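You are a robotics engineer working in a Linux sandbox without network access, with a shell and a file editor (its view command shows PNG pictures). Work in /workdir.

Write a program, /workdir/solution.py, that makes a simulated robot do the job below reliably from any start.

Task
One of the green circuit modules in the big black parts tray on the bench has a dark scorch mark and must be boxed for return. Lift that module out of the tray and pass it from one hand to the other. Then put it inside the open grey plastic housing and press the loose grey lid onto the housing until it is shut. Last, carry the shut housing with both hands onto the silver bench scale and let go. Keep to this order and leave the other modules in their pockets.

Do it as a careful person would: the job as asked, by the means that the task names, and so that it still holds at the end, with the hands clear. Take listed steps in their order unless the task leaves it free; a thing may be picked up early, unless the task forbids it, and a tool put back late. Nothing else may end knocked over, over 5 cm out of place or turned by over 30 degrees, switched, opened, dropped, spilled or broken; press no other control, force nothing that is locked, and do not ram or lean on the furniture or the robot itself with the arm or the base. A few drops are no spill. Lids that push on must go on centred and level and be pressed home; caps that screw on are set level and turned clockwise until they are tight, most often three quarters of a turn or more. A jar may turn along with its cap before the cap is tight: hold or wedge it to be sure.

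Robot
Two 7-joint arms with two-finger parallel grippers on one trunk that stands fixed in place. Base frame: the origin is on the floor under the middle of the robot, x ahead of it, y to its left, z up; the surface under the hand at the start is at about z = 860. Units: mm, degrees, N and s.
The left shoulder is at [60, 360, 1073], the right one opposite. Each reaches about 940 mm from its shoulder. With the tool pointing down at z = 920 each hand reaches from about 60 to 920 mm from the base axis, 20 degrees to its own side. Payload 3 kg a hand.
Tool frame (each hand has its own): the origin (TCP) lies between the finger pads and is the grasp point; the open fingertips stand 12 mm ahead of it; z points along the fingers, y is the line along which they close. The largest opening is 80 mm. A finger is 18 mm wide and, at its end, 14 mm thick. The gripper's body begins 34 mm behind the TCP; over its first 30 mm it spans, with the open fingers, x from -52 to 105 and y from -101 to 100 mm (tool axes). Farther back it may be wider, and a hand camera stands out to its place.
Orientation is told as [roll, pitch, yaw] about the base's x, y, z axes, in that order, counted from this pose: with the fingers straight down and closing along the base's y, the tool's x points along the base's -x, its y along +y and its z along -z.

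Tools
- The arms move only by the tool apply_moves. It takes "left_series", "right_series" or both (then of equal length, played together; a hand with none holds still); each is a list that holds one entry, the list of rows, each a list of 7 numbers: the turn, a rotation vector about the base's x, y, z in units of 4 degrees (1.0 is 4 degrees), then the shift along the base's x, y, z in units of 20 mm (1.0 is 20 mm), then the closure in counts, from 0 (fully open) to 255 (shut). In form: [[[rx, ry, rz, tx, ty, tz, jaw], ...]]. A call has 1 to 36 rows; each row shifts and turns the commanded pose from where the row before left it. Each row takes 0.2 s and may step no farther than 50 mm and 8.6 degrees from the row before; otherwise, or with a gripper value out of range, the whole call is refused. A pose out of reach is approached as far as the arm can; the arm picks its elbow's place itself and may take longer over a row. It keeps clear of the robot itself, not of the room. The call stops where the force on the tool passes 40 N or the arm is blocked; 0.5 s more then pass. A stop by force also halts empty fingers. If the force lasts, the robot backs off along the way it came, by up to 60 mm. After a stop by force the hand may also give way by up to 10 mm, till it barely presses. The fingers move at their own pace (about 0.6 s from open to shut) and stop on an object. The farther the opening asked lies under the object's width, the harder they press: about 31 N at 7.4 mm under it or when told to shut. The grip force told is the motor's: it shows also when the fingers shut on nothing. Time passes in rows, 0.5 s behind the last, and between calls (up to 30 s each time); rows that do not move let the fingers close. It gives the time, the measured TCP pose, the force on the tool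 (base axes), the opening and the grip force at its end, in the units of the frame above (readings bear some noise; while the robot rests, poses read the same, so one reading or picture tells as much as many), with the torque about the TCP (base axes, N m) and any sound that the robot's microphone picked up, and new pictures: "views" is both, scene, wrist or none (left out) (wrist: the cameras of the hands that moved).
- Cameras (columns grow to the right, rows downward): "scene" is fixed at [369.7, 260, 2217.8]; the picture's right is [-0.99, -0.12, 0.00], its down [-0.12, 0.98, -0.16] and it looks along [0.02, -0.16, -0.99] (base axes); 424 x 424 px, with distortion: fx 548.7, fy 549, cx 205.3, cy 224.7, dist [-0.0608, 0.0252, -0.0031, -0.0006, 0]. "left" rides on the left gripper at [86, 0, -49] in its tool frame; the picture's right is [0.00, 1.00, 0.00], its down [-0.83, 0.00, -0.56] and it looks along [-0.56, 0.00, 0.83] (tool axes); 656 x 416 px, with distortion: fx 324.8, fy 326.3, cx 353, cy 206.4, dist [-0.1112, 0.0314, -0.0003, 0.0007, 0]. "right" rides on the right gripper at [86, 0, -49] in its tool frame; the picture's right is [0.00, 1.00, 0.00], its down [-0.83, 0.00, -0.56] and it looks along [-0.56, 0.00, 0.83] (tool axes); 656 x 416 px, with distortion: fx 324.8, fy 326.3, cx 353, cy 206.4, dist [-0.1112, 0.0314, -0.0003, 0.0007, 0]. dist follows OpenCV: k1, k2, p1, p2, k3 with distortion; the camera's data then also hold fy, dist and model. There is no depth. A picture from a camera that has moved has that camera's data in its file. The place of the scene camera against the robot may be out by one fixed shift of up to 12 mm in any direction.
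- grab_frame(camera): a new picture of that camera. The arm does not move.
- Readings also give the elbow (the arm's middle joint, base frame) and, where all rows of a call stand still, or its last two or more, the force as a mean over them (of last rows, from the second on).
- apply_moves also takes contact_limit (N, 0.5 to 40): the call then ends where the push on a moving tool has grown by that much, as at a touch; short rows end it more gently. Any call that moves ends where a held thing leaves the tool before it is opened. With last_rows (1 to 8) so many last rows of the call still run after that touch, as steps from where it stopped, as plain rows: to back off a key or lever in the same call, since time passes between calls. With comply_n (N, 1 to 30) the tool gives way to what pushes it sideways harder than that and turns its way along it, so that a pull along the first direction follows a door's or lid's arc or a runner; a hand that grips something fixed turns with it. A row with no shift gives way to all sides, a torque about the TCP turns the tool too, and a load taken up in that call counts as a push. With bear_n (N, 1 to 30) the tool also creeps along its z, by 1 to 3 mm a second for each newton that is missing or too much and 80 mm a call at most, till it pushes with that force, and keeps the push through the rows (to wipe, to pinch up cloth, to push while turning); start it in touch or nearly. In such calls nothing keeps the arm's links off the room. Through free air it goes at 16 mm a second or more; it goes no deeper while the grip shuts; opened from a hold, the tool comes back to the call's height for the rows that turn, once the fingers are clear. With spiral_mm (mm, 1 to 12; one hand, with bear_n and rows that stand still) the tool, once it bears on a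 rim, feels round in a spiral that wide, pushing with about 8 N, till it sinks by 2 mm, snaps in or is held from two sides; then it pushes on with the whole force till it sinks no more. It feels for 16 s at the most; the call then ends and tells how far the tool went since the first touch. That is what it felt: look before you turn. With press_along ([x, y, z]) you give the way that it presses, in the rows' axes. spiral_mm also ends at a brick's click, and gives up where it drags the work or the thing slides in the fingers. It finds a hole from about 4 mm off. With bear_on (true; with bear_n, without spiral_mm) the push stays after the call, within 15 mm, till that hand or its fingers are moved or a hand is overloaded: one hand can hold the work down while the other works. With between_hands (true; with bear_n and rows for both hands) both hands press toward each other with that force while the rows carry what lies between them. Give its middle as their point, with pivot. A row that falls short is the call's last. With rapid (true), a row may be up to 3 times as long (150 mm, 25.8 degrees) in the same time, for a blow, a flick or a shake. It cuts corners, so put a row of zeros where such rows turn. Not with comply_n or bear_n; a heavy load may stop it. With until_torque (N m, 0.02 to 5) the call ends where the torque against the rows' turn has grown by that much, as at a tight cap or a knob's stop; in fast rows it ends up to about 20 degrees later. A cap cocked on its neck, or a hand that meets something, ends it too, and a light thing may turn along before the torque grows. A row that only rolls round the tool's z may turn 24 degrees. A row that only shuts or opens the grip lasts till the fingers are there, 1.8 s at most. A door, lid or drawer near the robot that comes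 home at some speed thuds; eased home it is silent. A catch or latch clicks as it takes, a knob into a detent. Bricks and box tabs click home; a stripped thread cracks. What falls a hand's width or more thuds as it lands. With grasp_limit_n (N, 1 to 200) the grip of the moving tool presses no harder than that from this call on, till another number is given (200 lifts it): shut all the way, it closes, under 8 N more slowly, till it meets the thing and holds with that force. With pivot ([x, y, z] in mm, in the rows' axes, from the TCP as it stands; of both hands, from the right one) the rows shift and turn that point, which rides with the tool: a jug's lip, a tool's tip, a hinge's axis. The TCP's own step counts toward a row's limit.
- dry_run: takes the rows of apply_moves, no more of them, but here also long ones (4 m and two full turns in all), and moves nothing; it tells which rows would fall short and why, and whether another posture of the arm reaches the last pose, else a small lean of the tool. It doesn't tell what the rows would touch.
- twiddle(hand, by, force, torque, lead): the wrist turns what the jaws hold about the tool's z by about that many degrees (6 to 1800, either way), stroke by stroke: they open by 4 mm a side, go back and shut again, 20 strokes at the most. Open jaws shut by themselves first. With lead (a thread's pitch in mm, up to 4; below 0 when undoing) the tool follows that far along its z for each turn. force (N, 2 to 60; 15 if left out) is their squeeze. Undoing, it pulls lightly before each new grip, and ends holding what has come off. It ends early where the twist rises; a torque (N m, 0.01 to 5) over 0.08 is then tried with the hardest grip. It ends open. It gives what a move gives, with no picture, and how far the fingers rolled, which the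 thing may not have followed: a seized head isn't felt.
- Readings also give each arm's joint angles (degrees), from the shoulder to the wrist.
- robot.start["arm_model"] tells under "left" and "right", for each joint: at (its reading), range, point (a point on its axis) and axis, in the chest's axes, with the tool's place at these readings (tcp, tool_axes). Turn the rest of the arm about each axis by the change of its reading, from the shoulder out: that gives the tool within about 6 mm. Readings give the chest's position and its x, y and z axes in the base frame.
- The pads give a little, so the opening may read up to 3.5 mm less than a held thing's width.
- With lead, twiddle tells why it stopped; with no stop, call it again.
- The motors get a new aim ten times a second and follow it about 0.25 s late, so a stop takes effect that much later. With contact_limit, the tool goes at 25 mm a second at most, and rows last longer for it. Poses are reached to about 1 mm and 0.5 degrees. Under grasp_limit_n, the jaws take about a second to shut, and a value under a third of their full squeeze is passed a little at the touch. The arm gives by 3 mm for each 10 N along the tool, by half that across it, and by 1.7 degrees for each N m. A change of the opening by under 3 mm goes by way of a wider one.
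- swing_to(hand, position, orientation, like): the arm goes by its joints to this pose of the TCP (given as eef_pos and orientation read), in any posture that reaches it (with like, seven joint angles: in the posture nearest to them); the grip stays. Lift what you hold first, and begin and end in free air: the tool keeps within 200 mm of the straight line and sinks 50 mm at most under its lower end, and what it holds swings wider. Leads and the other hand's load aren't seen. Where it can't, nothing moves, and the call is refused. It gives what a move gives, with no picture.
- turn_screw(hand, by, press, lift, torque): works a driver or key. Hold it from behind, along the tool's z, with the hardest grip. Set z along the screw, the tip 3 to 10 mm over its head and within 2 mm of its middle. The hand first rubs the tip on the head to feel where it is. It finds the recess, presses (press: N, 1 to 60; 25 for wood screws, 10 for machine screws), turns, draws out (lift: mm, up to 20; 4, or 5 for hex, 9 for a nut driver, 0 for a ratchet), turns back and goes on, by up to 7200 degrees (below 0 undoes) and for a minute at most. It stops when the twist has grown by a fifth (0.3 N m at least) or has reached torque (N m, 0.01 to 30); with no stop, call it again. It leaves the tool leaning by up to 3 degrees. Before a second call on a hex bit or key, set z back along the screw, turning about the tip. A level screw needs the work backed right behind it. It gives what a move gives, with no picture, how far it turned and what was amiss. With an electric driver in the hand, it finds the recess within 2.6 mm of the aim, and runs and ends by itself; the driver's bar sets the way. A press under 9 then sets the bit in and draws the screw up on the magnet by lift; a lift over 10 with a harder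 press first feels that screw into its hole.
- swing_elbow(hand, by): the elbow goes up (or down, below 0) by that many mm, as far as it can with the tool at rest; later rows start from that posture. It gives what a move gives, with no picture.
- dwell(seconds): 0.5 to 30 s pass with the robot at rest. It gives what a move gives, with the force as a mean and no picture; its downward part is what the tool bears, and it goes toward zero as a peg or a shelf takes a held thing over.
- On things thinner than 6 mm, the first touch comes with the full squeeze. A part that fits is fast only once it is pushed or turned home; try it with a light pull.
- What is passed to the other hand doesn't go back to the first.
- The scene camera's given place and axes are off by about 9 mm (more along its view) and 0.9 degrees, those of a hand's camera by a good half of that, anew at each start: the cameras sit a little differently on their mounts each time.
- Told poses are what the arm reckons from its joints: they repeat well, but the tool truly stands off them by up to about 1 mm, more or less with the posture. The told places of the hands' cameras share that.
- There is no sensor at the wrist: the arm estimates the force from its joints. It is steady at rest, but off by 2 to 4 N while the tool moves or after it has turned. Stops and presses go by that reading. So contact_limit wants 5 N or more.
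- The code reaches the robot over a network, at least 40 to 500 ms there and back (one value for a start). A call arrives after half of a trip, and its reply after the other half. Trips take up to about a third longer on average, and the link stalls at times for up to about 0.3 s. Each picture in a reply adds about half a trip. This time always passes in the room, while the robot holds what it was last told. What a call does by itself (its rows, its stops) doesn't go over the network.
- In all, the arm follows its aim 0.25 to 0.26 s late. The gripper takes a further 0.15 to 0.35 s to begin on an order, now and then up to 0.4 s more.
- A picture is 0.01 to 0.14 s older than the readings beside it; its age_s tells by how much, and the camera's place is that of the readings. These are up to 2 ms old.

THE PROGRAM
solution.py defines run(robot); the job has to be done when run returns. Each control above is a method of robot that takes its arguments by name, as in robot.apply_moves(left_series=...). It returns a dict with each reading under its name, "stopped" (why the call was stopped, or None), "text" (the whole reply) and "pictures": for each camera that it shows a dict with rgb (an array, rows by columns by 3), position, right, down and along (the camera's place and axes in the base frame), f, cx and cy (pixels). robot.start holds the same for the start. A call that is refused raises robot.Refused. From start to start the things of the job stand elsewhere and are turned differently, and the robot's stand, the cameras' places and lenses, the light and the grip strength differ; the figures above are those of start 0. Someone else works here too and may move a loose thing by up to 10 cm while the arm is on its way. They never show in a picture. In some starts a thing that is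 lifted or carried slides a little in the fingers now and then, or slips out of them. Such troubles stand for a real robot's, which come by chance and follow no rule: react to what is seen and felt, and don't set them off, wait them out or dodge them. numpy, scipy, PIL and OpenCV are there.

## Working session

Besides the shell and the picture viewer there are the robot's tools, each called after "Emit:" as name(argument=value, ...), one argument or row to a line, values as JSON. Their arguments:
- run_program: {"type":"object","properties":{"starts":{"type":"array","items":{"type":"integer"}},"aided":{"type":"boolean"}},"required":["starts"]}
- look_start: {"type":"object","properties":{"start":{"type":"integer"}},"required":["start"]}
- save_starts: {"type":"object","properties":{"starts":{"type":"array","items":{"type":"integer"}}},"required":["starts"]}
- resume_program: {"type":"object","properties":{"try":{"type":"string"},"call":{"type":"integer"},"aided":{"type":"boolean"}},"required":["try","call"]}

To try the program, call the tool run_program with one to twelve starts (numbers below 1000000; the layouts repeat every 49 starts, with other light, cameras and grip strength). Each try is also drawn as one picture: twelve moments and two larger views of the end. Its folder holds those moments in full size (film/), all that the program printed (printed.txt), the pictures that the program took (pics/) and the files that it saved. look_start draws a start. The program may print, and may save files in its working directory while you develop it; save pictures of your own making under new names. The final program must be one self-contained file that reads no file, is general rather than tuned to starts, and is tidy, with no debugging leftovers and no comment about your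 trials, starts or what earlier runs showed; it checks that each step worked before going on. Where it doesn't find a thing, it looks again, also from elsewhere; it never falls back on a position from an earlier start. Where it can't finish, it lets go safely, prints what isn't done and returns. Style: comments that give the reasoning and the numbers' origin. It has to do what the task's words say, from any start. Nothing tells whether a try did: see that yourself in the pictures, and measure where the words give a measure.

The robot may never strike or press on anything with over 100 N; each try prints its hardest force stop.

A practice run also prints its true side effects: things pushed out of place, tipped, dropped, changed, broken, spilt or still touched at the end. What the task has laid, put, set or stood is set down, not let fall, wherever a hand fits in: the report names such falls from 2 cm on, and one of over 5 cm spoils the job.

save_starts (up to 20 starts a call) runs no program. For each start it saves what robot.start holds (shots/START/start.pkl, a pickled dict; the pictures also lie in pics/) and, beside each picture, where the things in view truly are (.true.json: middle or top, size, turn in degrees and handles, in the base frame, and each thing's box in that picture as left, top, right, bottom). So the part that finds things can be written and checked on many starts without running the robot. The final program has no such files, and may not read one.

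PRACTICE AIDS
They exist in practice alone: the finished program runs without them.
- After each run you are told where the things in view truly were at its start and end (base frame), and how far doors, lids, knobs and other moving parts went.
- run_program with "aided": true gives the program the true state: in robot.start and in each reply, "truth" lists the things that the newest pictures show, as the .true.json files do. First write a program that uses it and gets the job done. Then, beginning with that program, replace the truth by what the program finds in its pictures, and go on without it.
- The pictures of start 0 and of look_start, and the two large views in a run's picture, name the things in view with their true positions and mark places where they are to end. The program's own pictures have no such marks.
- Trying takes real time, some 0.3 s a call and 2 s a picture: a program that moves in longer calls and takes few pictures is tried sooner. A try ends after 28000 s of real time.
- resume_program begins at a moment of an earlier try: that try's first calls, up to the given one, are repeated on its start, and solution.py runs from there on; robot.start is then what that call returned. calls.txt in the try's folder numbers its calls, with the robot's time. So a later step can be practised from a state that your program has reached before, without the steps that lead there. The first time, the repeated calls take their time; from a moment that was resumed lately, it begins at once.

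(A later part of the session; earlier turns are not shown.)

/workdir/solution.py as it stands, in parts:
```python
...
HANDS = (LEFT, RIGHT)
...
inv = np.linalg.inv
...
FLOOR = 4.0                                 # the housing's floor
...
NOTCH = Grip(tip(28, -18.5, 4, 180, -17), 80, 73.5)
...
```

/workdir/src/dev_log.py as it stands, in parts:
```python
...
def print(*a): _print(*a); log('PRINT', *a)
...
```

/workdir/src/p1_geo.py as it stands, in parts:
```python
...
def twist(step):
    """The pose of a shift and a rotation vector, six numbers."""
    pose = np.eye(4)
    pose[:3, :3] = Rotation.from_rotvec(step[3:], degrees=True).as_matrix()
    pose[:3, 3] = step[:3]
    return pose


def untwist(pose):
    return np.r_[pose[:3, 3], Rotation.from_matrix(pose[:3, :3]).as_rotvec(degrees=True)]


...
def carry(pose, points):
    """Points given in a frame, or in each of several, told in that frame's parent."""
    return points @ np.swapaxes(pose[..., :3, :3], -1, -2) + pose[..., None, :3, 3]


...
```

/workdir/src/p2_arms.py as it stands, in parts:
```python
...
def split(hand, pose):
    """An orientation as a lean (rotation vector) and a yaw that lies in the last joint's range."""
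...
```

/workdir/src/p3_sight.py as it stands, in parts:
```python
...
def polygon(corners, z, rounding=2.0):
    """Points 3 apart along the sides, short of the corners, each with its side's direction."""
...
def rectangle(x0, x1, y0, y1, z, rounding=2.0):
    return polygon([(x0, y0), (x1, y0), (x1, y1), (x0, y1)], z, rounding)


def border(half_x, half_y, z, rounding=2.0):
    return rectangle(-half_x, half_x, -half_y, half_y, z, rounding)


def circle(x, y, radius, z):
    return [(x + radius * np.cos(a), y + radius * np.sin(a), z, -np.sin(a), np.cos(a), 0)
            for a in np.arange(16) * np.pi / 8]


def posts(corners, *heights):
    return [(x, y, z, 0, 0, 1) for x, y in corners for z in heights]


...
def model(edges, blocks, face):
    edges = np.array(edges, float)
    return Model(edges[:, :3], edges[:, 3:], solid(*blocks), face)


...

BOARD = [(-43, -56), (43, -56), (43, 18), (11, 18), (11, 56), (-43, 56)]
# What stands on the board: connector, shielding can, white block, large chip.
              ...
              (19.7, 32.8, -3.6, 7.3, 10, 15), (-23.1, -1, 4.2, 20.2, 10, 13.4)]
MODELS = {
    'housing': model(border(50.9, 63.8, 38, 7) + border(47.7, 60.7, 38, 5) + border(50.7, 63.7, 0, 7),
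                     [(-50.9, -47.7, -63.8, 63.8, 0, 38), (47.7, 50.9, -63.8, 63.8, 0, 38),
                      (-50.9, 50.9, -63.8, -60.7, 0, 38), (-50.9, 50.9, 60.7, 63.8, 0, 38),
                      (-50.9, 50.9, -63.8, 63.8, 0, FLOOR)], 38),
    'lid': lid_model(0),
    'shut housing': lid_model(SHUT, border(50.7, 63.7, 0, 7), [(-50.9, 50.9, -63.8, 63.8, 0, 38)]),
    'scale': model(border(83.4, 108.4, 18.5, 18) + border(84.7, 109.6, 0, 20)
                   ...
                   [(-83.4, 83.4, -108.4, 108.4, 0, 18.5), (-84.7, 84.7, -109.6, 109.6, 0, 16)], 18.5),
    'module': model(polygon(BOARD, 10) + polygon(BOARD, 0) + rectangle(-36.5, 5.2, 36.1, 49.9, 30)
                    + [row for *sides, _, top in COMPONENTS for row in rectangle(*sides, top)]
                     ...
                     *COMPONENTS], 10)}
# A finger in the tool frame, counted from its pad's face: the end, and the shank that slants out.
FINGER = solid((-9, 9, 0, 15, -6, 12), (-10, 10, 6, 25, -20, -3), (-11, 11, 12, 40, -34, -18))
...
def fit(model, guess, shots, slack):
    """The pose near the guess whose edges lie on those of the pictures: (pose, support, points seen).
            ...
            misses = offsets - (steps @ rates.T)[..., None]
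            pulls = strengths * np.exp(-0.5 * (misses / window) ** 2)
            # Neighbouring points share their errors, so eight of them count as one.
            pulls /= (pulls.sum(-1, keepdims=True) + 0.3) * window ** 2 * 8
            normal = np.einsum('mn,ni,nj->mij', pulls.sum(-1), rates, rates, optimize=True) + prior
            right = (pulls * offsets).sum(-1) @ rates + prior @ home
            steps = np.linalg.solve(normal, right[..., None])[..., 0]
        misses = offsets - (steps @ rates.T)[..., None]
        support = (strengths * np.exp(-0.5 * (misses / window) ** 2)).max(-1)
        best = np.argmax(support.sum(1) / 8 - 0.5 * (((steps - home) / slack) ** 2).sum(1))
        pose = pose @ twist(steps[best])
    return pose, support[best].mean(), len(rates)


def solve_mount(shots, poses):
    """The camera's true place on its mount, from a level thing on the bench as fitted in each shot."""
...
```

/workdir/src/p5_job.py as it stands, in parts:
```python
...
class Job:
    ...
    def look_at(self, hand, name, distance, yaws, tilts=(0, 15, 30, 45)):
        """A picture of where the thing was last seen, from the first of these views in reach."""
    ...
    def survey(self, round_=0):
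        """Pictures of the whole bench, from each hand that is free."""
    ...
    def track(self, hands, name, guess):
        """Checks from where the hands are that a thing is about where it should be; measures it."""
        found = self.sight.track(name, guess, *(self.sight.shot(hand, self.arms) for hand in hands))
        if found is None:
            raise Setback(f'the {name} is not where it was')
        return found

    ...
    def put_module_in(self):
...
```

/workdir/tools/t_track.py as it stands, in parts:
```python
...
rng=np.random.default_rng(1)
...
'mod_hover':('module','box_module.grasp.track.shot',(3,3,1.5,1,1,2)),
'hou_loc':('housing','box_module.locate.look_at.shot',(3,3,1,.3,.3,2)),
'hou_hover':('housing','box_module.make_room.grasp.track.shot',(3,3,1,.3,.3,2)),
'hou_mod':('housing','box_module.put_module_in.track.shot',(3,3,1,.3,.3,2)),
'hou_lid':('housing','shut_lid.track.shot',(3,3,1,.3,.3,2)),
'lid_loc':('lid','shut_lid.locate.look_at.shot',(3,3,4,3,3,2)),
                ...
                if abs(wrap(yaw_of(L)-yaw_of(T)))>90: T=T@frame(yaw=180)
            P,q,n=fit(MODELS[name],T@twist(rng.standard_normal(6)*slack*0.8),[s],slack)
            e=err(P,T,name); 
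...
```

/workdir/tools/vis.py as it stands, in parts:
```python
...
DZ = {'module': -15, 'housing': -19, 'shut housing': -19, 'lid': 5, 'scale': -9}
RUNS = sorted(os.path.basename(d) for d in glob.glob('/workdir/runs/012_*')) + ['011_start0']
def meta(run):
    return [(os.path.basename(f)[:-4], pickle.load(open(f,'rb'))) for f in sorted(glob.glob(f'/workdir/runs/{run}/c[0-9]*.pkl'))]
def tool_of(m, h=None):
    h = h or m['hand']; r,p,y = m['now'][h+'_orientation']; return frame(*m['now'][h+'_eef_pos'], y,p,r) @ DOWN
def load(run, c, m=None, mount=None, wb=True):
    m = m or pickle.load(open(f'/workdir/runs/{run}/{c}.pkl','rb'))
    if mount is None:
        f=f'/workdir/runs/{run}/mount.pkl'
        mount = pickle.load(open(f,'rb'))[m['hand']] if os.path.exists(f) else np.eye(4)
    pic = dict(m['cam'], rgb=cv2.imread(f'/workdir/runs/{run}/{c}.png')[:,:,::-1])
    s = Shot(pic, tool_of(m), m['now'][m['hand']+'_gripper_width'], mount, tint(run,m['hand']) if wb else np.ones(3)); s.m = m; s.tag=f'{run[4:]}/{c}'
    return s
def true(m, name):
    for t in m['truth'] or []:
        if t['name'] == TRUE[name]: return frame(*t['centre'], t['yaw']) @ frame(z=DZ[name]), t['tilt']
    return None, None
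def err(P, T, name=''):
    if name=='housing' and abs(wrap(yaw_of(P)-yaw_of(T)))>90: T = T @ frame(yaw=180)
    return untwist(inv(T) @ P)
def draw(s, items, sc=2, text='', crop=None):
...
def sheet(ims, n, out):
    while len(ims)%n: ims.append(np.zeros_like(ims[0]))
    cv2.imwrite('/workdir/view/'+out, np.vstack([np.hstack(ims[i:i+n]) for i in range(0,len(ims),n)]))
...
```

```bash
cd /workdir; python3 - <<'E'
s=open('src/p3_sight.py').read()
s=s.replace("support = (strengths * np.exp(-0.5 * (misses / window) ** 2)).max(-1)","support = (strengths * np.exp(-0.5 * (misses / max(window, 1)) ** 2)).max(-1)")
open('src/p3_sight.py','w').write(s)
E
cat > tools/t_cal.py <<'E'
exec(open('/workdir/tools/vis.py').read())
A=[]
for run in (sys.argv[1:] or RUNS):
    ms = meta(run); out={}
    for hand in HANDS:
        shots=[load(run,c,m,np.eye(4)) for c,m in ms if m['hand']==hand and m['where'] in('get_bearings.look_at.shot','get_bearings.survey.shot')]
        T,_=true(shots[-1].m,'housing'); t=time.time()
        fits=[fit(MODELS['housing'],T,[s],(5,5,5,0.7,0.7,1.5)) for s in shots]
        mount,P,res=solve_mount(shots[1:],[f[0] for f in fits[1:]]); m0=untwist(mount)
        for it in range(2):
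            for s in shots: s.pose=s.told@mount
            fits=[fit(MODELS['housing'],P,[s],(1.5,1.5,1.5,.5,.5,.5)) for s in shots]
            mount,P,res=solve_mount(shots,[f[0] for f in fits]); out[hand]=mount
        A.append(untwist(mount))
        print(run[4:],hand[0],untwist(mount),'d',untwist(mount)-m0,'err',err(P,T)[[0,1,5]],np.array([f[1]*100 for f in fits]).astype(int),'res0',res[0])
    pickle.dump(out,open(f'/workdir/runs/{run}/mount.pkl','wb'))
np.set_printoptions(precision=2); print(np.mean(A,0),np.std(A,0))
E
python3 tools/t_cal.py | cut -c1-190 | tail -14; sed -i "s/'mod_right':('module','box_module.put_module_in.track.shot',.*/'mod_right':('module','box_module.put_module_in.track.shot',(2,1,2,.5,3,.5)),/; s/'lid_held':('lid','shut_lid.track.shot',.*/'lid_held':('lid','shut_lid.track.shot',(1,2,3,3,1,.7)),/" tools/t_track.py;  python3 tools/t_track.py mod_right lid_held
```

```text
start36 r [-1.4  3.4  1.3 -0.3 -0.   0.2] d [-0.5 -0.5 -0.4 -0.1  0.1  0.2] err [ 0.1  0.8 -0.3] [61 79 83 82 85] res0 [ 0.1  0.3 -1.9 -0.4 -0.6 -0.1]
start4 l [ 0.9  4.   2.8 -0.4  0.2  0.2] d [-0.6 -0.6 -0.1 -0.2  0.2  0. ] err [ 0.6 -1.6  0.3] [67 79 82 83 86] res0 [-2.  -0.3 -0.5  0.2  0.1 -0. ]
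start4 r [-4.7 -2.2  1.4 -0.  -0.4  0.3] d [ 0.3 -0.4 -0.4 -0.1 -0.1  0.2] err [ 0.5 -0.2 -0.1] [77 88 84 86 88] res0 [ 0.2  0.1 -1.6  0.4  0.2 -0.6]
start40 l [-2.8  2.7 -7.4 -0.5  0.1 -0.4] d [-0.5 -0.6 -0.6 -0.2  0.2 -0.3] err [-0.6  1.4  0.4] [82 88 89 84 86] res0 [ 0.1  1.7 -1.   0.2  0.1  0.5]
start40 r [ 2.7  4.1  7.2 -0.  -0.1  0.1] d [ 0.3 -0.1 -0.2 -0.1 -0.1  0. ] err [-0.7  0.2  0.3] [65 89 86 78 83] res0 [ 0.8 -2.2 -2.  -0.3 -0.5  0.5]
start46 l [ 1.   3.2 -8.6  0.5  0.4 -0.4] d [-0.9  1.1 -0.6  0.2  0.3 -0.3] err [-1.2  0.5  0.7] [84 76 81 87 82] res0 [ 0.6 -0.3 -0.6  0.4 -0.1 -0.1]
start46 r [ 2.4  3.6 -9.4 -0.3 -0.1  0.8] d [-0.1 -0.1 -0.5 -0.1 -0.1  0.7] err [-0.7  0.2 -0.2] [69 81 85 85 84] res0 [-0.7  0.1 -1.2  0.3  0.1 -0.5]
start47 l [ 2.6  0.4  6.3 -0.1  0.2  0.2] d [-0.4 -0.3 -0.3 -0.1  0.1  0.2] err [-1.  -0.9 -0.5] [84 87 87 82 85] res0 [ 0.   0.4 -1.7  0.3 -0.8  0.1]
start47 r [ 2.1  4.8 -8.3  0.1 -0.2  0.1] d [ 0.3  0.4 -0.3  0.  -0.1  0.1] err [-1.1 -1.1 -0.5] [75 88 88 79 85] res0 [ 1.5 -1.4 -1.3 -0.   0.2 -0.1]
start5 l [-1.6  6.1 -3.8 -0.   0.   0.3] d [ 0.4  0.5 -0.5  0.  -0.   0.2] err [-1.1  1.3  0.2] [81 85 84 81 84] res0 [-1.6 -0.6 -1.1 -0.1 -0.2  0.4]
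start5 r [-1.8  4.5 -0.8  0.3 -0.1 -0. ] d [-0.3  0.  -0.2  0.   0.1 -0.1] err [0.1 0.5 0.8] [67 83 80 74 80] res0 [ 0.  -0.1 -2.   0.6  0.7  0.3]
start0 l [-1.5 -1.6 -7.3  0.  -0.1 -0.2] d [ 0.5  0.2 -0.4 -0.  -0.1 -0.3] err [-0.5  0.7 -0. ] [79 88 93 85 90] res0 [-0.5  0.2 -2.2 -0.1 -0.2  0.6]
start0 r [ 6.   2.1 -2.9 -0.3 -0.3  0.5] d [ 0.6 -0.6 -0.4 -0.2 -0.2  0.5] err [-0.1  1.2 -0.2] [83 89 89 89 89] res0 [ 0.2  0.5 -2.1 -0.3 -0.7 -0.3]
[ 0.05  1.73 -1.42 -0.04 -0.02  0.08] [2.51 2.94 5.49 0.22 0.29 0.41]
   mod_right start1/c046 [ 0.4  0.3  2.6 -0.7  0.  -0.2] q0.58 191 True tilt 16
   mod_right start20/c058 [-0.2  0.5  2.6  0.8  0.   0.2] q0.55 179 True tilt 15
   mod_right start36/c076 [-1.6 -3.2  1.9 -1.   0.  -0.7] q0.46 184 False tilt 17
   mod_right start36/c087 [ 1.1 -2.2  2.8 -0.7  0.   0.5] q0.56 172 True tilt 17
   mod_right start46/c058 [ 0.8  0.2  3.2 -0.   0.   0.2] q0.53 204 True tilt 14
   mod_right start5/c074 [ 1.5 -1.1 -0.   1.7  0.   0.5] q0.45 172 True tilt 15
   mod_right start0/c058 [ 0.8 -1.2 -0.4  2.   0.   1. ] q0.53 169 True tilt 15
mod_right 11 mean [ 0.  -0.9  1.5  0.2  0.   0.2] sd [1.1 1.1 1.2 0.9 0.  0.5] q 0.45..0.54 n 155.0
   lid_held start47/c082 [ 0.2 -0.7  2.6 -0.4  0.   1. ] q0.75 148 True tilt 3
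   lid_held start0/c078 [ 0.5 -1.   0.8  2.   0.  -0.1] q0.74 145 True tilt 0
lid_held 10 mean [-0.1 -0.6  1.5  0.4  0.   0.1] sd [0.8 0.4 0.8 0.9 0.  0.4] q 0.68..0.77 n 143.0
```

```bash
cd /workdir; python3 - <<'E'
s=open('src/p3_sight.py').read()
s=s.replace("border(50.9, 63.8, 38, 7) + border(47.7, 60.7, 38, 5) + border(50.7, 63.7, 0, 7),","border(50.6, 63.5, 38, 7) + border(47.5, 60.4, 38, 5) + border(50.6, 63.5, 0, 7),")
s=s.replace("""[(-50.9, -47.7, -63.8, 63.8, 0, 38), (47.7, 50.9, -63.8, 63.8, 0, 38),
                      (-50.9, 50.9, -63.8, -60.7, 0, 38), (-50.9, 50.9, 60.7, 63.8, 0, 38),
                      (-50.9, 50.9, -63.8, 63.8, 0, FLOOR)], 38)""","""[(-50.6, -47.5, -63.5, 63.5, 0, 38), (47.5, 50.6, -63.5, 63.5, 0, 38),
                      (-50.6, 50.6, -63.5, -60.4, 0, 38), (-50.6, 50.6, 60.4, 63.5, 0, 38),
                      (-50.6, 50.6, -63.5, 63.5, 0, FLOOR)], 38)""")
s=s.replace("border(50.7, 63.7, 0, 7), [(-50.9, 50.9, -63.8, 63.8, 0, 38)])","border(50.6, 63.5, 0, 7), [(-50.6, 50.6, -63.5, 63.5, 0, 38)])")
open('src/p3_sight.py','w').write(s)
t=open('tools/t_track.py').read()
t=t.replace("(3,3,1,.3,.3,2)),\n'hou_lid'","(1.2,1.2,.7,.3,.3,.6)),\n'hou_lid'").replace("'shut_lid.track.shot',(3,3,1,.3,.3,2))","'shut_lid.track.shot',(1.2,1.2,.7,.3,.3,.6))")
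open('tools/t_track.py','w').write(t)
E
python3 tools/t_cal.py | cut -c1-190 | tail -3;  python3 tools/t_track.py mod_right lid_held lid_hover hou_mod hou_lid > /tmp/o1 & python3 tools/t_track.py mod_hover mod_loc; wait; cat /tmp/o1
```

```text
start0 l [-1.4 -1.7 -6.3  0.1 -0.2 -0.2] d [ 0.8  0.1 -0.3 -0.  -0.1 -0.3] err [-0.4  0.8 -0. ] [79 87 92 84 89] res0 [ 0.   0.2 -1.7 -0.1  0.3  0.7]
start0 r [ 5.9  2.2 -2.  -0.3 -0.3  0.6] d [ 0.5 -0.7 -0.3 -0.2 -0.1  0.6] err [-0.1  1.2 -0.2] [82 88 88 89 88] res0 [-0.1  0.6 -1.4 -0.3 -1.  -0.3]
[ 0.05  1.68 -0.35 -0.03 -0.02  0.07] [2.43 2.93 5.45 0.22 0.31 0.41]
   mod_hover start36/c059 [ 2.9  0.4  0.7 -0.5  0.9  0. ] q0.49 322 True tilt 0
mod_hover 15 mean [ 0.5  0.4  1.2 -0.   0.4  0.1] sd [1.1 0.8 0.7 0.2 0.3 0.2] q 0.49..0.58 n 320.0
   mod_loc start18/c070 [ 0.3  1.   2.9 -0.9 -0.2  0.1] q0.72 260 True tilt 0
   mod_loc start24/c038 [-1.2  0.3  3.6 -0.5  0.8  0.3] q0.70 265 True tilt 0
   mod_loc start28/c026 [ 0.1  1.   4.1  3.   0.2 -0.2] q0.77 327 True tilt 0
   mod_loc start36/c038 [ 1.9  0.9 -1.4  3.2 -2.9  0.6] q0.63 317 True tilt 0
   mod_loc start36/c094 [-0.9 -1.3 -0.1 -2.3  0.2  0.6] q0.69 273 True tilt 0
   mod_loc start4/c038 [ 2.3  2.1 -0.2  2.7 -2.7  0.8] q0.64 307 True tilt 0
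   mod_loc start46/c038 [-0.9  1.8  3.1 -0.7  0.4  0. ] q0.73 262 True tilt 0
mod_loc 35 mean [-0.3 -0.   1.1  0.1 -0.4  0.1] sd [0.9 0.9 1.2 1.1 0.8 0.5] q 0.56..0.76 n 260.0
   mod_right start36/c076 [-2.2 -3.2  1.2 -1.   0.  -0.6] q0.46 184 False tilt 17
   mod_right start36/c087 [ 3.  -3.6  3.  -0.4  0.   0.7] q0.53 172 True tilt 17
   mod_right start4/c058 [-2.9 -1.7 -0.4  0.1  0.   0.1] q0.54 154 True tilt 16
   mod_right start0/c058 [ 0.2 -1.2 -1.   2.1  0.   1.1] q0.54 168 True tilt 15
mod_right 11 mean [-0.3 -1.1  1.2  0.1  0.   0.1] sd [1.5 1.3 1.1 0.8 0.  0.5] q 0.46..0.54 n 154.0
   lid_held start36/c107 [ 1.1  0.1  3.4 -1.6  0.   0.1] q0.61 148 True tilt 7
   lid_held start0/c078 [ 0.4 -1.2 -0.1  1.9  0.  -0.1] q0.75 145 True tilt 0
lid_held 10 mean [-0.  -0.8  0.7  0.3  0.   0.1] sd [0.7 0.5 1.2 1.  0.  0.4] q 0.61..0.76 n 142.0
lid_hover 10 mean [-0.5 -0.6  0.4 -0.  -0.2  0. ] sd [0.5 0.5 0.5 0.3 0.2 0.3] q 0.80..0.85 n 230.0
hou_mod 11 mean [-0.2  0.2  0.7 -0.   0.1 -0.1] sd [0.7 0.9 0.4 0.2 0.3 0.2] q 0.53..0.75 n 291.0
hou_lid 10 mean [-0.3  0.2 -0.4  0.1 -0.  -0. ] sd [0.9 1.4 0.3 0.2 0.2 0.3] q 0.74..0.83 n 169.0
```

```bash
cd /workdir; grep -h "held" runs/012_start36/log.txt | grep -v PIC; rm -f view/a.png; python3 - <<'E'
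exec(open('/workdir/tools/t_track.py').read().split("for case in sys.argv")[0])
ims=[]
for run,c in (('012_start36','c076'),('012_start4','c058'),('011_start0','c058')):
    s=load(run,c); T=tool_of(s.m)@inv(NOTCH.pose); P,q,n=fit(MODELS['module'],T,[s],(2,1,2,.5,3,.5))
    im=draw(s,[(MODELS['module'],T,(0,0,255)),(MODELS['module'],P,(0,255,0))],3.4)[860:1400,400:1900]; print(err(P,T),q); ims.append(im)
sheet(ims,1,'a.png')
E
```

```text
46 t86 box_module.pass_over.travel.fly.move 21 l [689, 214, 971] F[-1, -1, 0] w0.0 J[9, 17, 5, 115, -8, 34, 19] STOP stopped in row 2 (left hand): the held thing left the tool; the commanded pose is now the measured one stopped in row 2 (left hand): the held thing left the tool; the commanded pose is now the measured one
PRINT setback: a move was stopped (stopped in row 2 (left hand): the held thing left the tool; the commanded pose is now the measured one)
   held module off [ 0.  -1.  -0.6] yaw -0.1 tilt 0 0.2
   held module off [-1.3  1.9 -2.4] yaw 0.8 tilt 17 15.7
   held module off [-1.   1.8 -2.3] yaw 0.1 tilt 17 15.4
   held lid off [-0.7  0.8 -3. ] yaw -0.1 tilt 7 0.1
[-0.   0.2 -0.4 -0.3 -1.1 -0. ] 0.5179671844680173
[ 0.2  0.3 -0.3 -0.1 -1.7 -0.1] 0.5549479477579984
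[ 0.2  0.1  2.1  0.2 -0.1 -0.1] 0.5527863698392385
```

View /workdir/view/a.png

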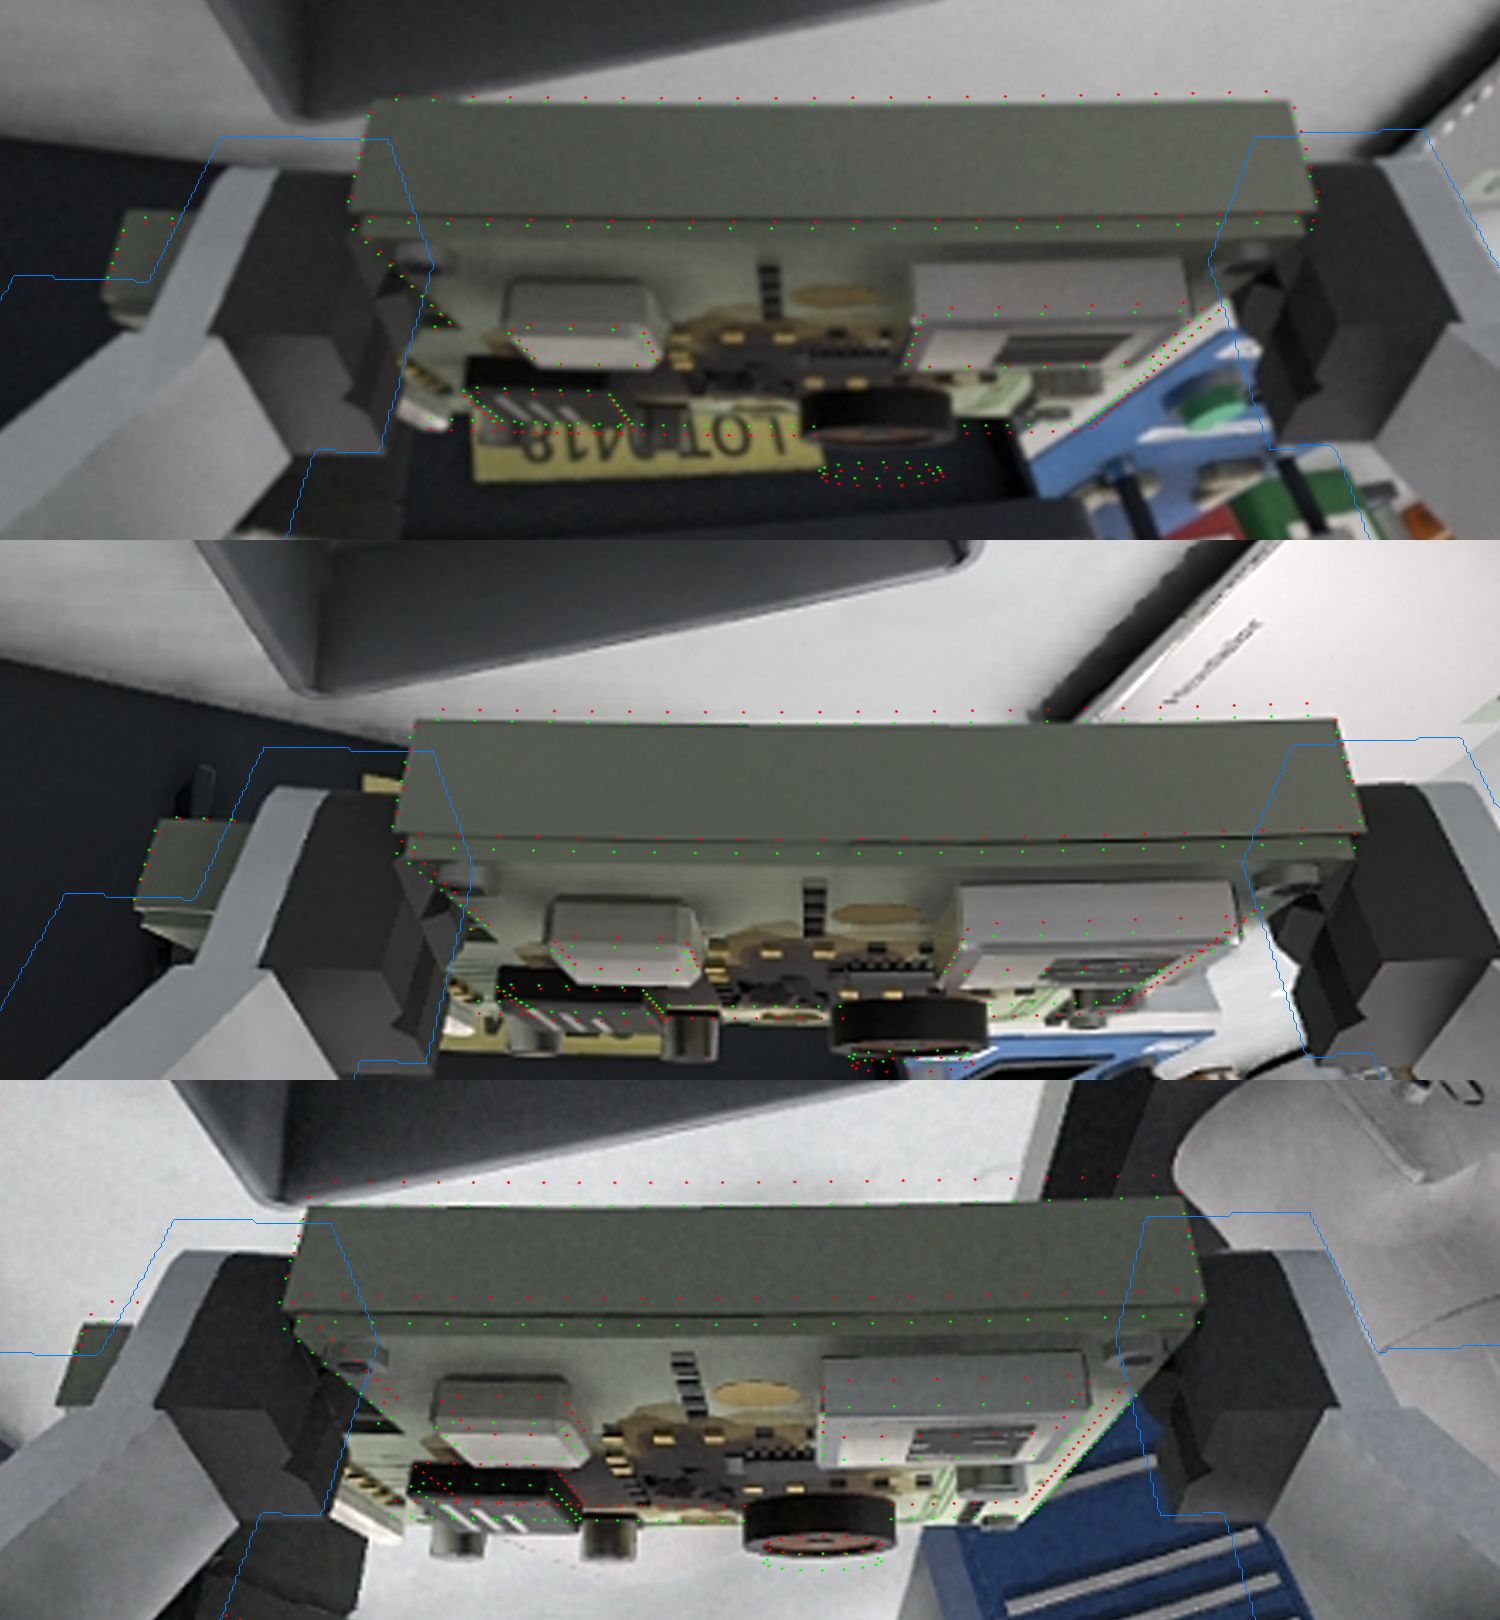

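```bash
cd /workdir; python3 - <<'E'
s=open('src/p3_sight.py').read()
a=s.index("    'module': model("); b=s.index("# A finger in the tool frame")
s=s[:a]+'''    'module': module_model([]),
    # From the hand that holds it, the module is seen nearly edge-on: its sides tell the most.
    'held module': module_model(polygon(BOARD, 0) + polygon(BOARD, 8.4) + circle(-26, -26, 10, 10)
                                + posts(BOARD, *np.linspace(1.5, 7, 9)))}
'''+s[b:]
a=s.index("BOARD = ["); b=s.index("MODELS = {")
s=s[:a]+'''def module_model(edges):
    """Board, connector (with its light rim), shielding can, white block, large chip and coil."""
    tops = [(-38.6, 7.3, 34.3, 52, 30), (19, 37.8, -47.6, -25.8, 14.8),
            (19.7, 32.8, -3.6, 7.3, 14.8), (-23.1, -1, 4.2, 20.2, 13.2)]
    return model([*polygon(BOARD, 10), *(row for top in tops for row in rectangle(*top)), *edges,
                  *rectangle(-36.5, 5.2, 36.1, 49.9, 30), *circle(-26, -26, 7.4, 16.3), *circle(-26, -26, 10, 16)],
                 [(-43, 43, -56, 18, 0, 10), (-43, 11, -56, 56, 0, 10), (-33, -19, -33, -19, 10, 16),
                  *((*sides, 10, top) for *sides, top in tops)], 10)


BOARD = [(-43, -56), (43, -56), (43, 18), (11, 18), (11, 56), (-43, 56)]
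'''+s[b:]
open('src/p3_sight.py','w').write(s)
t=open('tools/t_track.py').read()
t=t.replace("P,q,n=fit(MODELS[name],","P,q,n=fit(MODELS['held module' if G and name=='module' else name],")
t=t.replace("if G:\n                d=","if G:\n                if os.environ.get('V'): print('     fit-nominal',s.tag,e,'q%.2f'%q,'true',T[:3,:3].T@(cen-carry(T,np.array([[0,0,-DZ[name]]]))[0]))\n                d=")
open('tools/t_track.py','w').write(t)
E
V=1 python3 tools/t_track.py mod_right  > /tmp/o1 & python3 tools/t_track.py mod_hover mod_loc; wait; cat /tmp/o1
```

```text
   mod_hover start36/c059 [ 2.8  0.5  0.8 -0.4  0.9  0.2] q0.55 277 True tilt 0
   mod_hover start4/c041 [ 1.8  1.8  2.6 -0.2  0.1 -0. ] q0.63 278 True tilt 0
mod_hover 15 mean [0.5 0.4 1.2 0.  0.4 0.1] sd [1.1 0.8 0.7 0.2 0.3 0.2] q 0.55..0.66 n 277.0
   mod_loc start24/c038 [-1.2  0.3  3.7 -0.3  0.7  0.2] q0.70 276 True tilt 0
   mod_loc start28/c026 [ 0.1  1.   3.8  2.7  0.2 -0.2] q0.73 286 True tilt 0
   mod_loc start36/c094 [-0.7 -1.1  0.9 -2.1 -0.3  0.4] q0.71 271 True tilt 0
   mod_loc start4/c038 [ 1.9  2.1  0.5  2.9 -2.   0.9] q0.63 272 True tilt 0
   mod_loc start46/c038 [-0.8  1.8  3.1 -0.6  0.3  0. ] q0.73 270 True tilt 0
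mod_loc 35 mean [-0.4 -0.   1.3  0.2 -0.4  0.2] sd [0.8 0.9 1.  0.9 0.6 0.4] q 0.63..0.76 n 270.0
     fit-nominal start1/c046 [-0.3 -0.4  0.7 -0.1  0.7  0.2] q0.54 true [ 0.3 -0.6 -1.2]
     fit-nominal start20/c058 [-0.5  1.1  1.7 -0.1 -1.3  0.5] q0.54 true [-0.1  1.1 -0.3]
     fit-nominal start24/c058 [ 0.1 -0.3 -0.2 -0.2 -1.5 -0.1] q0.54 true [-0.3  0.9 -1.3]
     fit-nominal start28/c046 [ 0.4 -0.8  1.4 -0.  -0.3  0.5] q0.56 true [0.7 0.2 0. ]
     fit-nominal start36/c076 [-2.9 -1.2 -1.  -0.2 -0.7  0.2] q0.44 true [-1.3  1.9 -2.4]
   mod_right start36/c076 [-1.8 -3.1  1.4 -0.8  0.  -0.4] q0.44 248 False tilt 17
     fit-nominal start36/c087 [ 2.2 -1.5  0.9  0.1 -2.2  0. ] q0.55 true [-1.   1.8 -2.3]
   mod_right start36/c087 [ 2.7 -3.3  3.2 -0.5  0.   0.5] q0.55 235 True tilt 17
     fit-nominal start4/c058 [ 0.4  0.1  0.1 -0.1 -2.  -0.3] q0.58 true [ 0.7  0.9 -0.5]
     fit-nominal start46/c058 [-0.8  0.7  2.5  0.1  1.3  0. ] q0.55 true [-0.5  0.3  0.3]
     fit-nominal start47/c062 [-0.3  0.2  1.4  0.2  0.4 -0. ] q0.55 true [ 0.5 -0.1  0.8]
     fit-nominal start5/c074 [ 1.1 -0.8  1.7  0.2 -0.9  0.4] q0.49 true [-0.3  0.3  0.9]
     fit-nominal start0/c058 [ 0.3  0.   1.9 -0.2 -0.8 -0.2] q0.58 true [-0.2  1.1  1.5]
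mod_right 11 mean [-0.1 -1.   1.4  0.2  0.   0.2] sd [1.1 1.2 0.8 0.6 0.  0.4] q 0.44..0.55 n 222.0
```

```bash
cd /workdir; cat > /tmp/t.py <<'E'
exec(open('/workdir/tools/t_track.py').read().split("for case in sys.argv")[0])
B=MODELS['module'].blocks
def mk(e): 
    e=np.array(e,float); return Model(e[:,:3],e[:,3:],B,10)
slab=polygon(BOARD,0)+polygon(BOARD,8.4)+posts(BOARD,*np.linspace(1.5,7,9))
far=[r for r in polygon(BOARD,10) if r[0]<-42.9 or abs(r[4])<0.5]
coil=circle(-26,-26,10,16)+circle(-26,-26,10,10)
M={'slab+far':mk(slab+far),'+coil':mk(slab+far+coil+coil)}[sys.argv[1]]
for run in RUNS:
    for c,m in meta(run):
        if m['where']!='box_module.put_module_in.track.shot': continue
        s=load(run,c,m); T0,tl=true(m,'module'); cen=carry(T0,np.array([[0,0,15]]))[0]; T=tool_of(m)@inv(NOTCH.pose)
        sl=(2,.7,2,.4,3,.4); R=[fit(M,T@twist(rng.standard_normal(6)*sl*.7),[s],sl) for k in range(4)]; E=np.array([err(r[0],T) for r in R])
        print(sys.argv[1],s.tag,np.median(E,0),'ptp',np.ptp(E,axis=0)[[0,2,4]],'q%.2f'%R[0][1],'true',T[:3,:3].T@(cen-carry(T,np.array([[0,0,15]]))[0]))
E
python3 /tmp/t.py slab+far > /tmp/o1 & python3 /tmp/t.py +coil; wait; cat /tmp/o1
```

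```text
+coil start1/c046 [-0.4 -0.4  0.7  0.   0.5  0.2] ptp [0.4 0.2 0.1] q0.55 true [ 0.3 -0.6 -1.2]
+coil start20/c058 [ 0.6  0.   1.6  0.1 -1.7  0. ] ptp [5.8 1.3 1.5] q0.48 true [-0.1  1.1 -0.3]
+coil start24/c058 [ 0.1 -0.2 -0.3 -0.3 -1.4 -0.1] ptp [0.3 0.1 0.1] q0.58 true [-0.3  0.9 -1.3]
+coil start28/c046 [ 1.3 -0.   0.4  0.  -1.7 -0.6] ptp [0.6 0.1 0.1] q0.59 true [0.7 0.2 0. ]
+coil start36/c076 [ 0.6  0.2 -1.6 -0.1 -3.5  0.1] ptp [0.3 0.1 0.2] q0.60 true [-1.3  1.9 -2.4]
+coil start36/c087 [-0.1 -0.2 -1.2 -0.1 -3.5 -0.1] ptp [1.4 2.8 6.7] q0.28 true [-1.   1.8 -2.3]
+coil start4/c058 [ 0.4  0.2  0.3 -0.2 -1.5 -0.1] ptp [0.5 0.1 0.1] q0.60 true [ 0.7  0.9 -0.5]
+coil start46/c058 [-0.8  0.6  2.4  0.1  1.   0.2] ptp [0.5 3.1 4.1] q0.59 true [-0.5  0.3  0.3]
+coil start47/c062 [ 0.6 -0.5  1.   0.3 -0.7  0.2] ptp [0.5 0.3 0.3] q0.56 true [ 0.5 -0.1  0.8]
+coil start5/c074 [ 0.6 -0.6  1.5  0.3 -0.9  0.2] ptp [1.5 2.6 3.8] q0.54 true [-0.3  0.3  0.9]
+coil start0/c058 [ 0.4 -0.   2.   0.1 -0.7 -0.2] ptp [0.7 3.1 4.3] q0.66 true [-0.2  1.1  1.5]
slab+far start1/c046 [-0.2 -0.5  0.6  0.1  0.4  0.2] ptp [0.4 0.1 0.2] q0.64 true [ 0.3 -0.6 -1.2]
slab+far start20/c058 [ 0.1 -0.4  0.9  0.1 -2.5  0.1] ptp [6.1 1.7 2.4] q0.49 true [-0.1  1.1 -0.3]
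slab+far start24/c058 [ 0.  -0.2 -0.6 -0.3 -2.  -0.1] ptp [0.5 1.3 1.8] q0.61 true [-0.3  0.9 -1.3]
slab+far start28/c046 [ 1.3 -0.1  0.1  0.1 -2.1 -0.6] ptp [0.5 1.3 2. ] q0.65 true [0.7 0.2 0. ]
slab+far start36/c076 [ 0.5  0.2 -1.5 -0.1 -3.4  0.1] ptp [0.8 0.4 0.9] q0.65 true [-1.3  1.9 -2.4]
slab+far start36/c087 [-0.2 -0.1 -1.1 -0.1 -3.2 -0.2] ptp [1.5 2.4 7.1] q0.29 true [-1.   1.8 -2.3]
slab+far start4/c058 [ 0.4  0.2 -0.1 -0.1 -2.1 -0.1] ptp [0.5 2.2 3. ] q0.66 true [ 0.7  0.9 -0.5]
slab+far start46/c058 [-0.6  0.6  1.1  0.1 -0.9  0.2] ptp [0.5 2.7 3.7] q0.61 true [-0.5  0.3  0.3]
slab+far start47/c062 [-0.2 -0.   1.4  0.3  0.1  0. ] ptp [1.9 3.6 4. ] q0.56 true [ 0.5 -0.1  0.8]
slab+far start5/c074 [ 0.  -0.3  0.9  0.4 -1.2  0.1] ptp [0.2 2.5 3.2] q0.60 true [-0.3  0.3  0.9]
slab+far start0/c058 [ 0.5  0.   1.9  0.1 -0.9 -0.2] ptp [0.7 3.3 4.6] q0.70 true [-0.2  1.1  1.5]
```

```bash
cd /workdir; cat build.sh; wc -l src/*
```

```text
#!/bin/bash
# build.sh [dev_*.py ...]: solution.py = the parts, plus the named hooks
cd /workdir/src; cat p1_geo.py p2_arms.py p3_sight.py p4_plan.py p5_job.py "$@" > ../solution.py; python3 -m py_compile ../solution.py && wc -l ../solution.py
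   45 src/dev_log.py
   34 src/dev_truth.py
  193 src/p1_geo.py
   82 src/p2_arms.py
  337 src/p3_sight.py
  129 src/p4_plan.py
  350 src/p5_job.py
 1170 total
```

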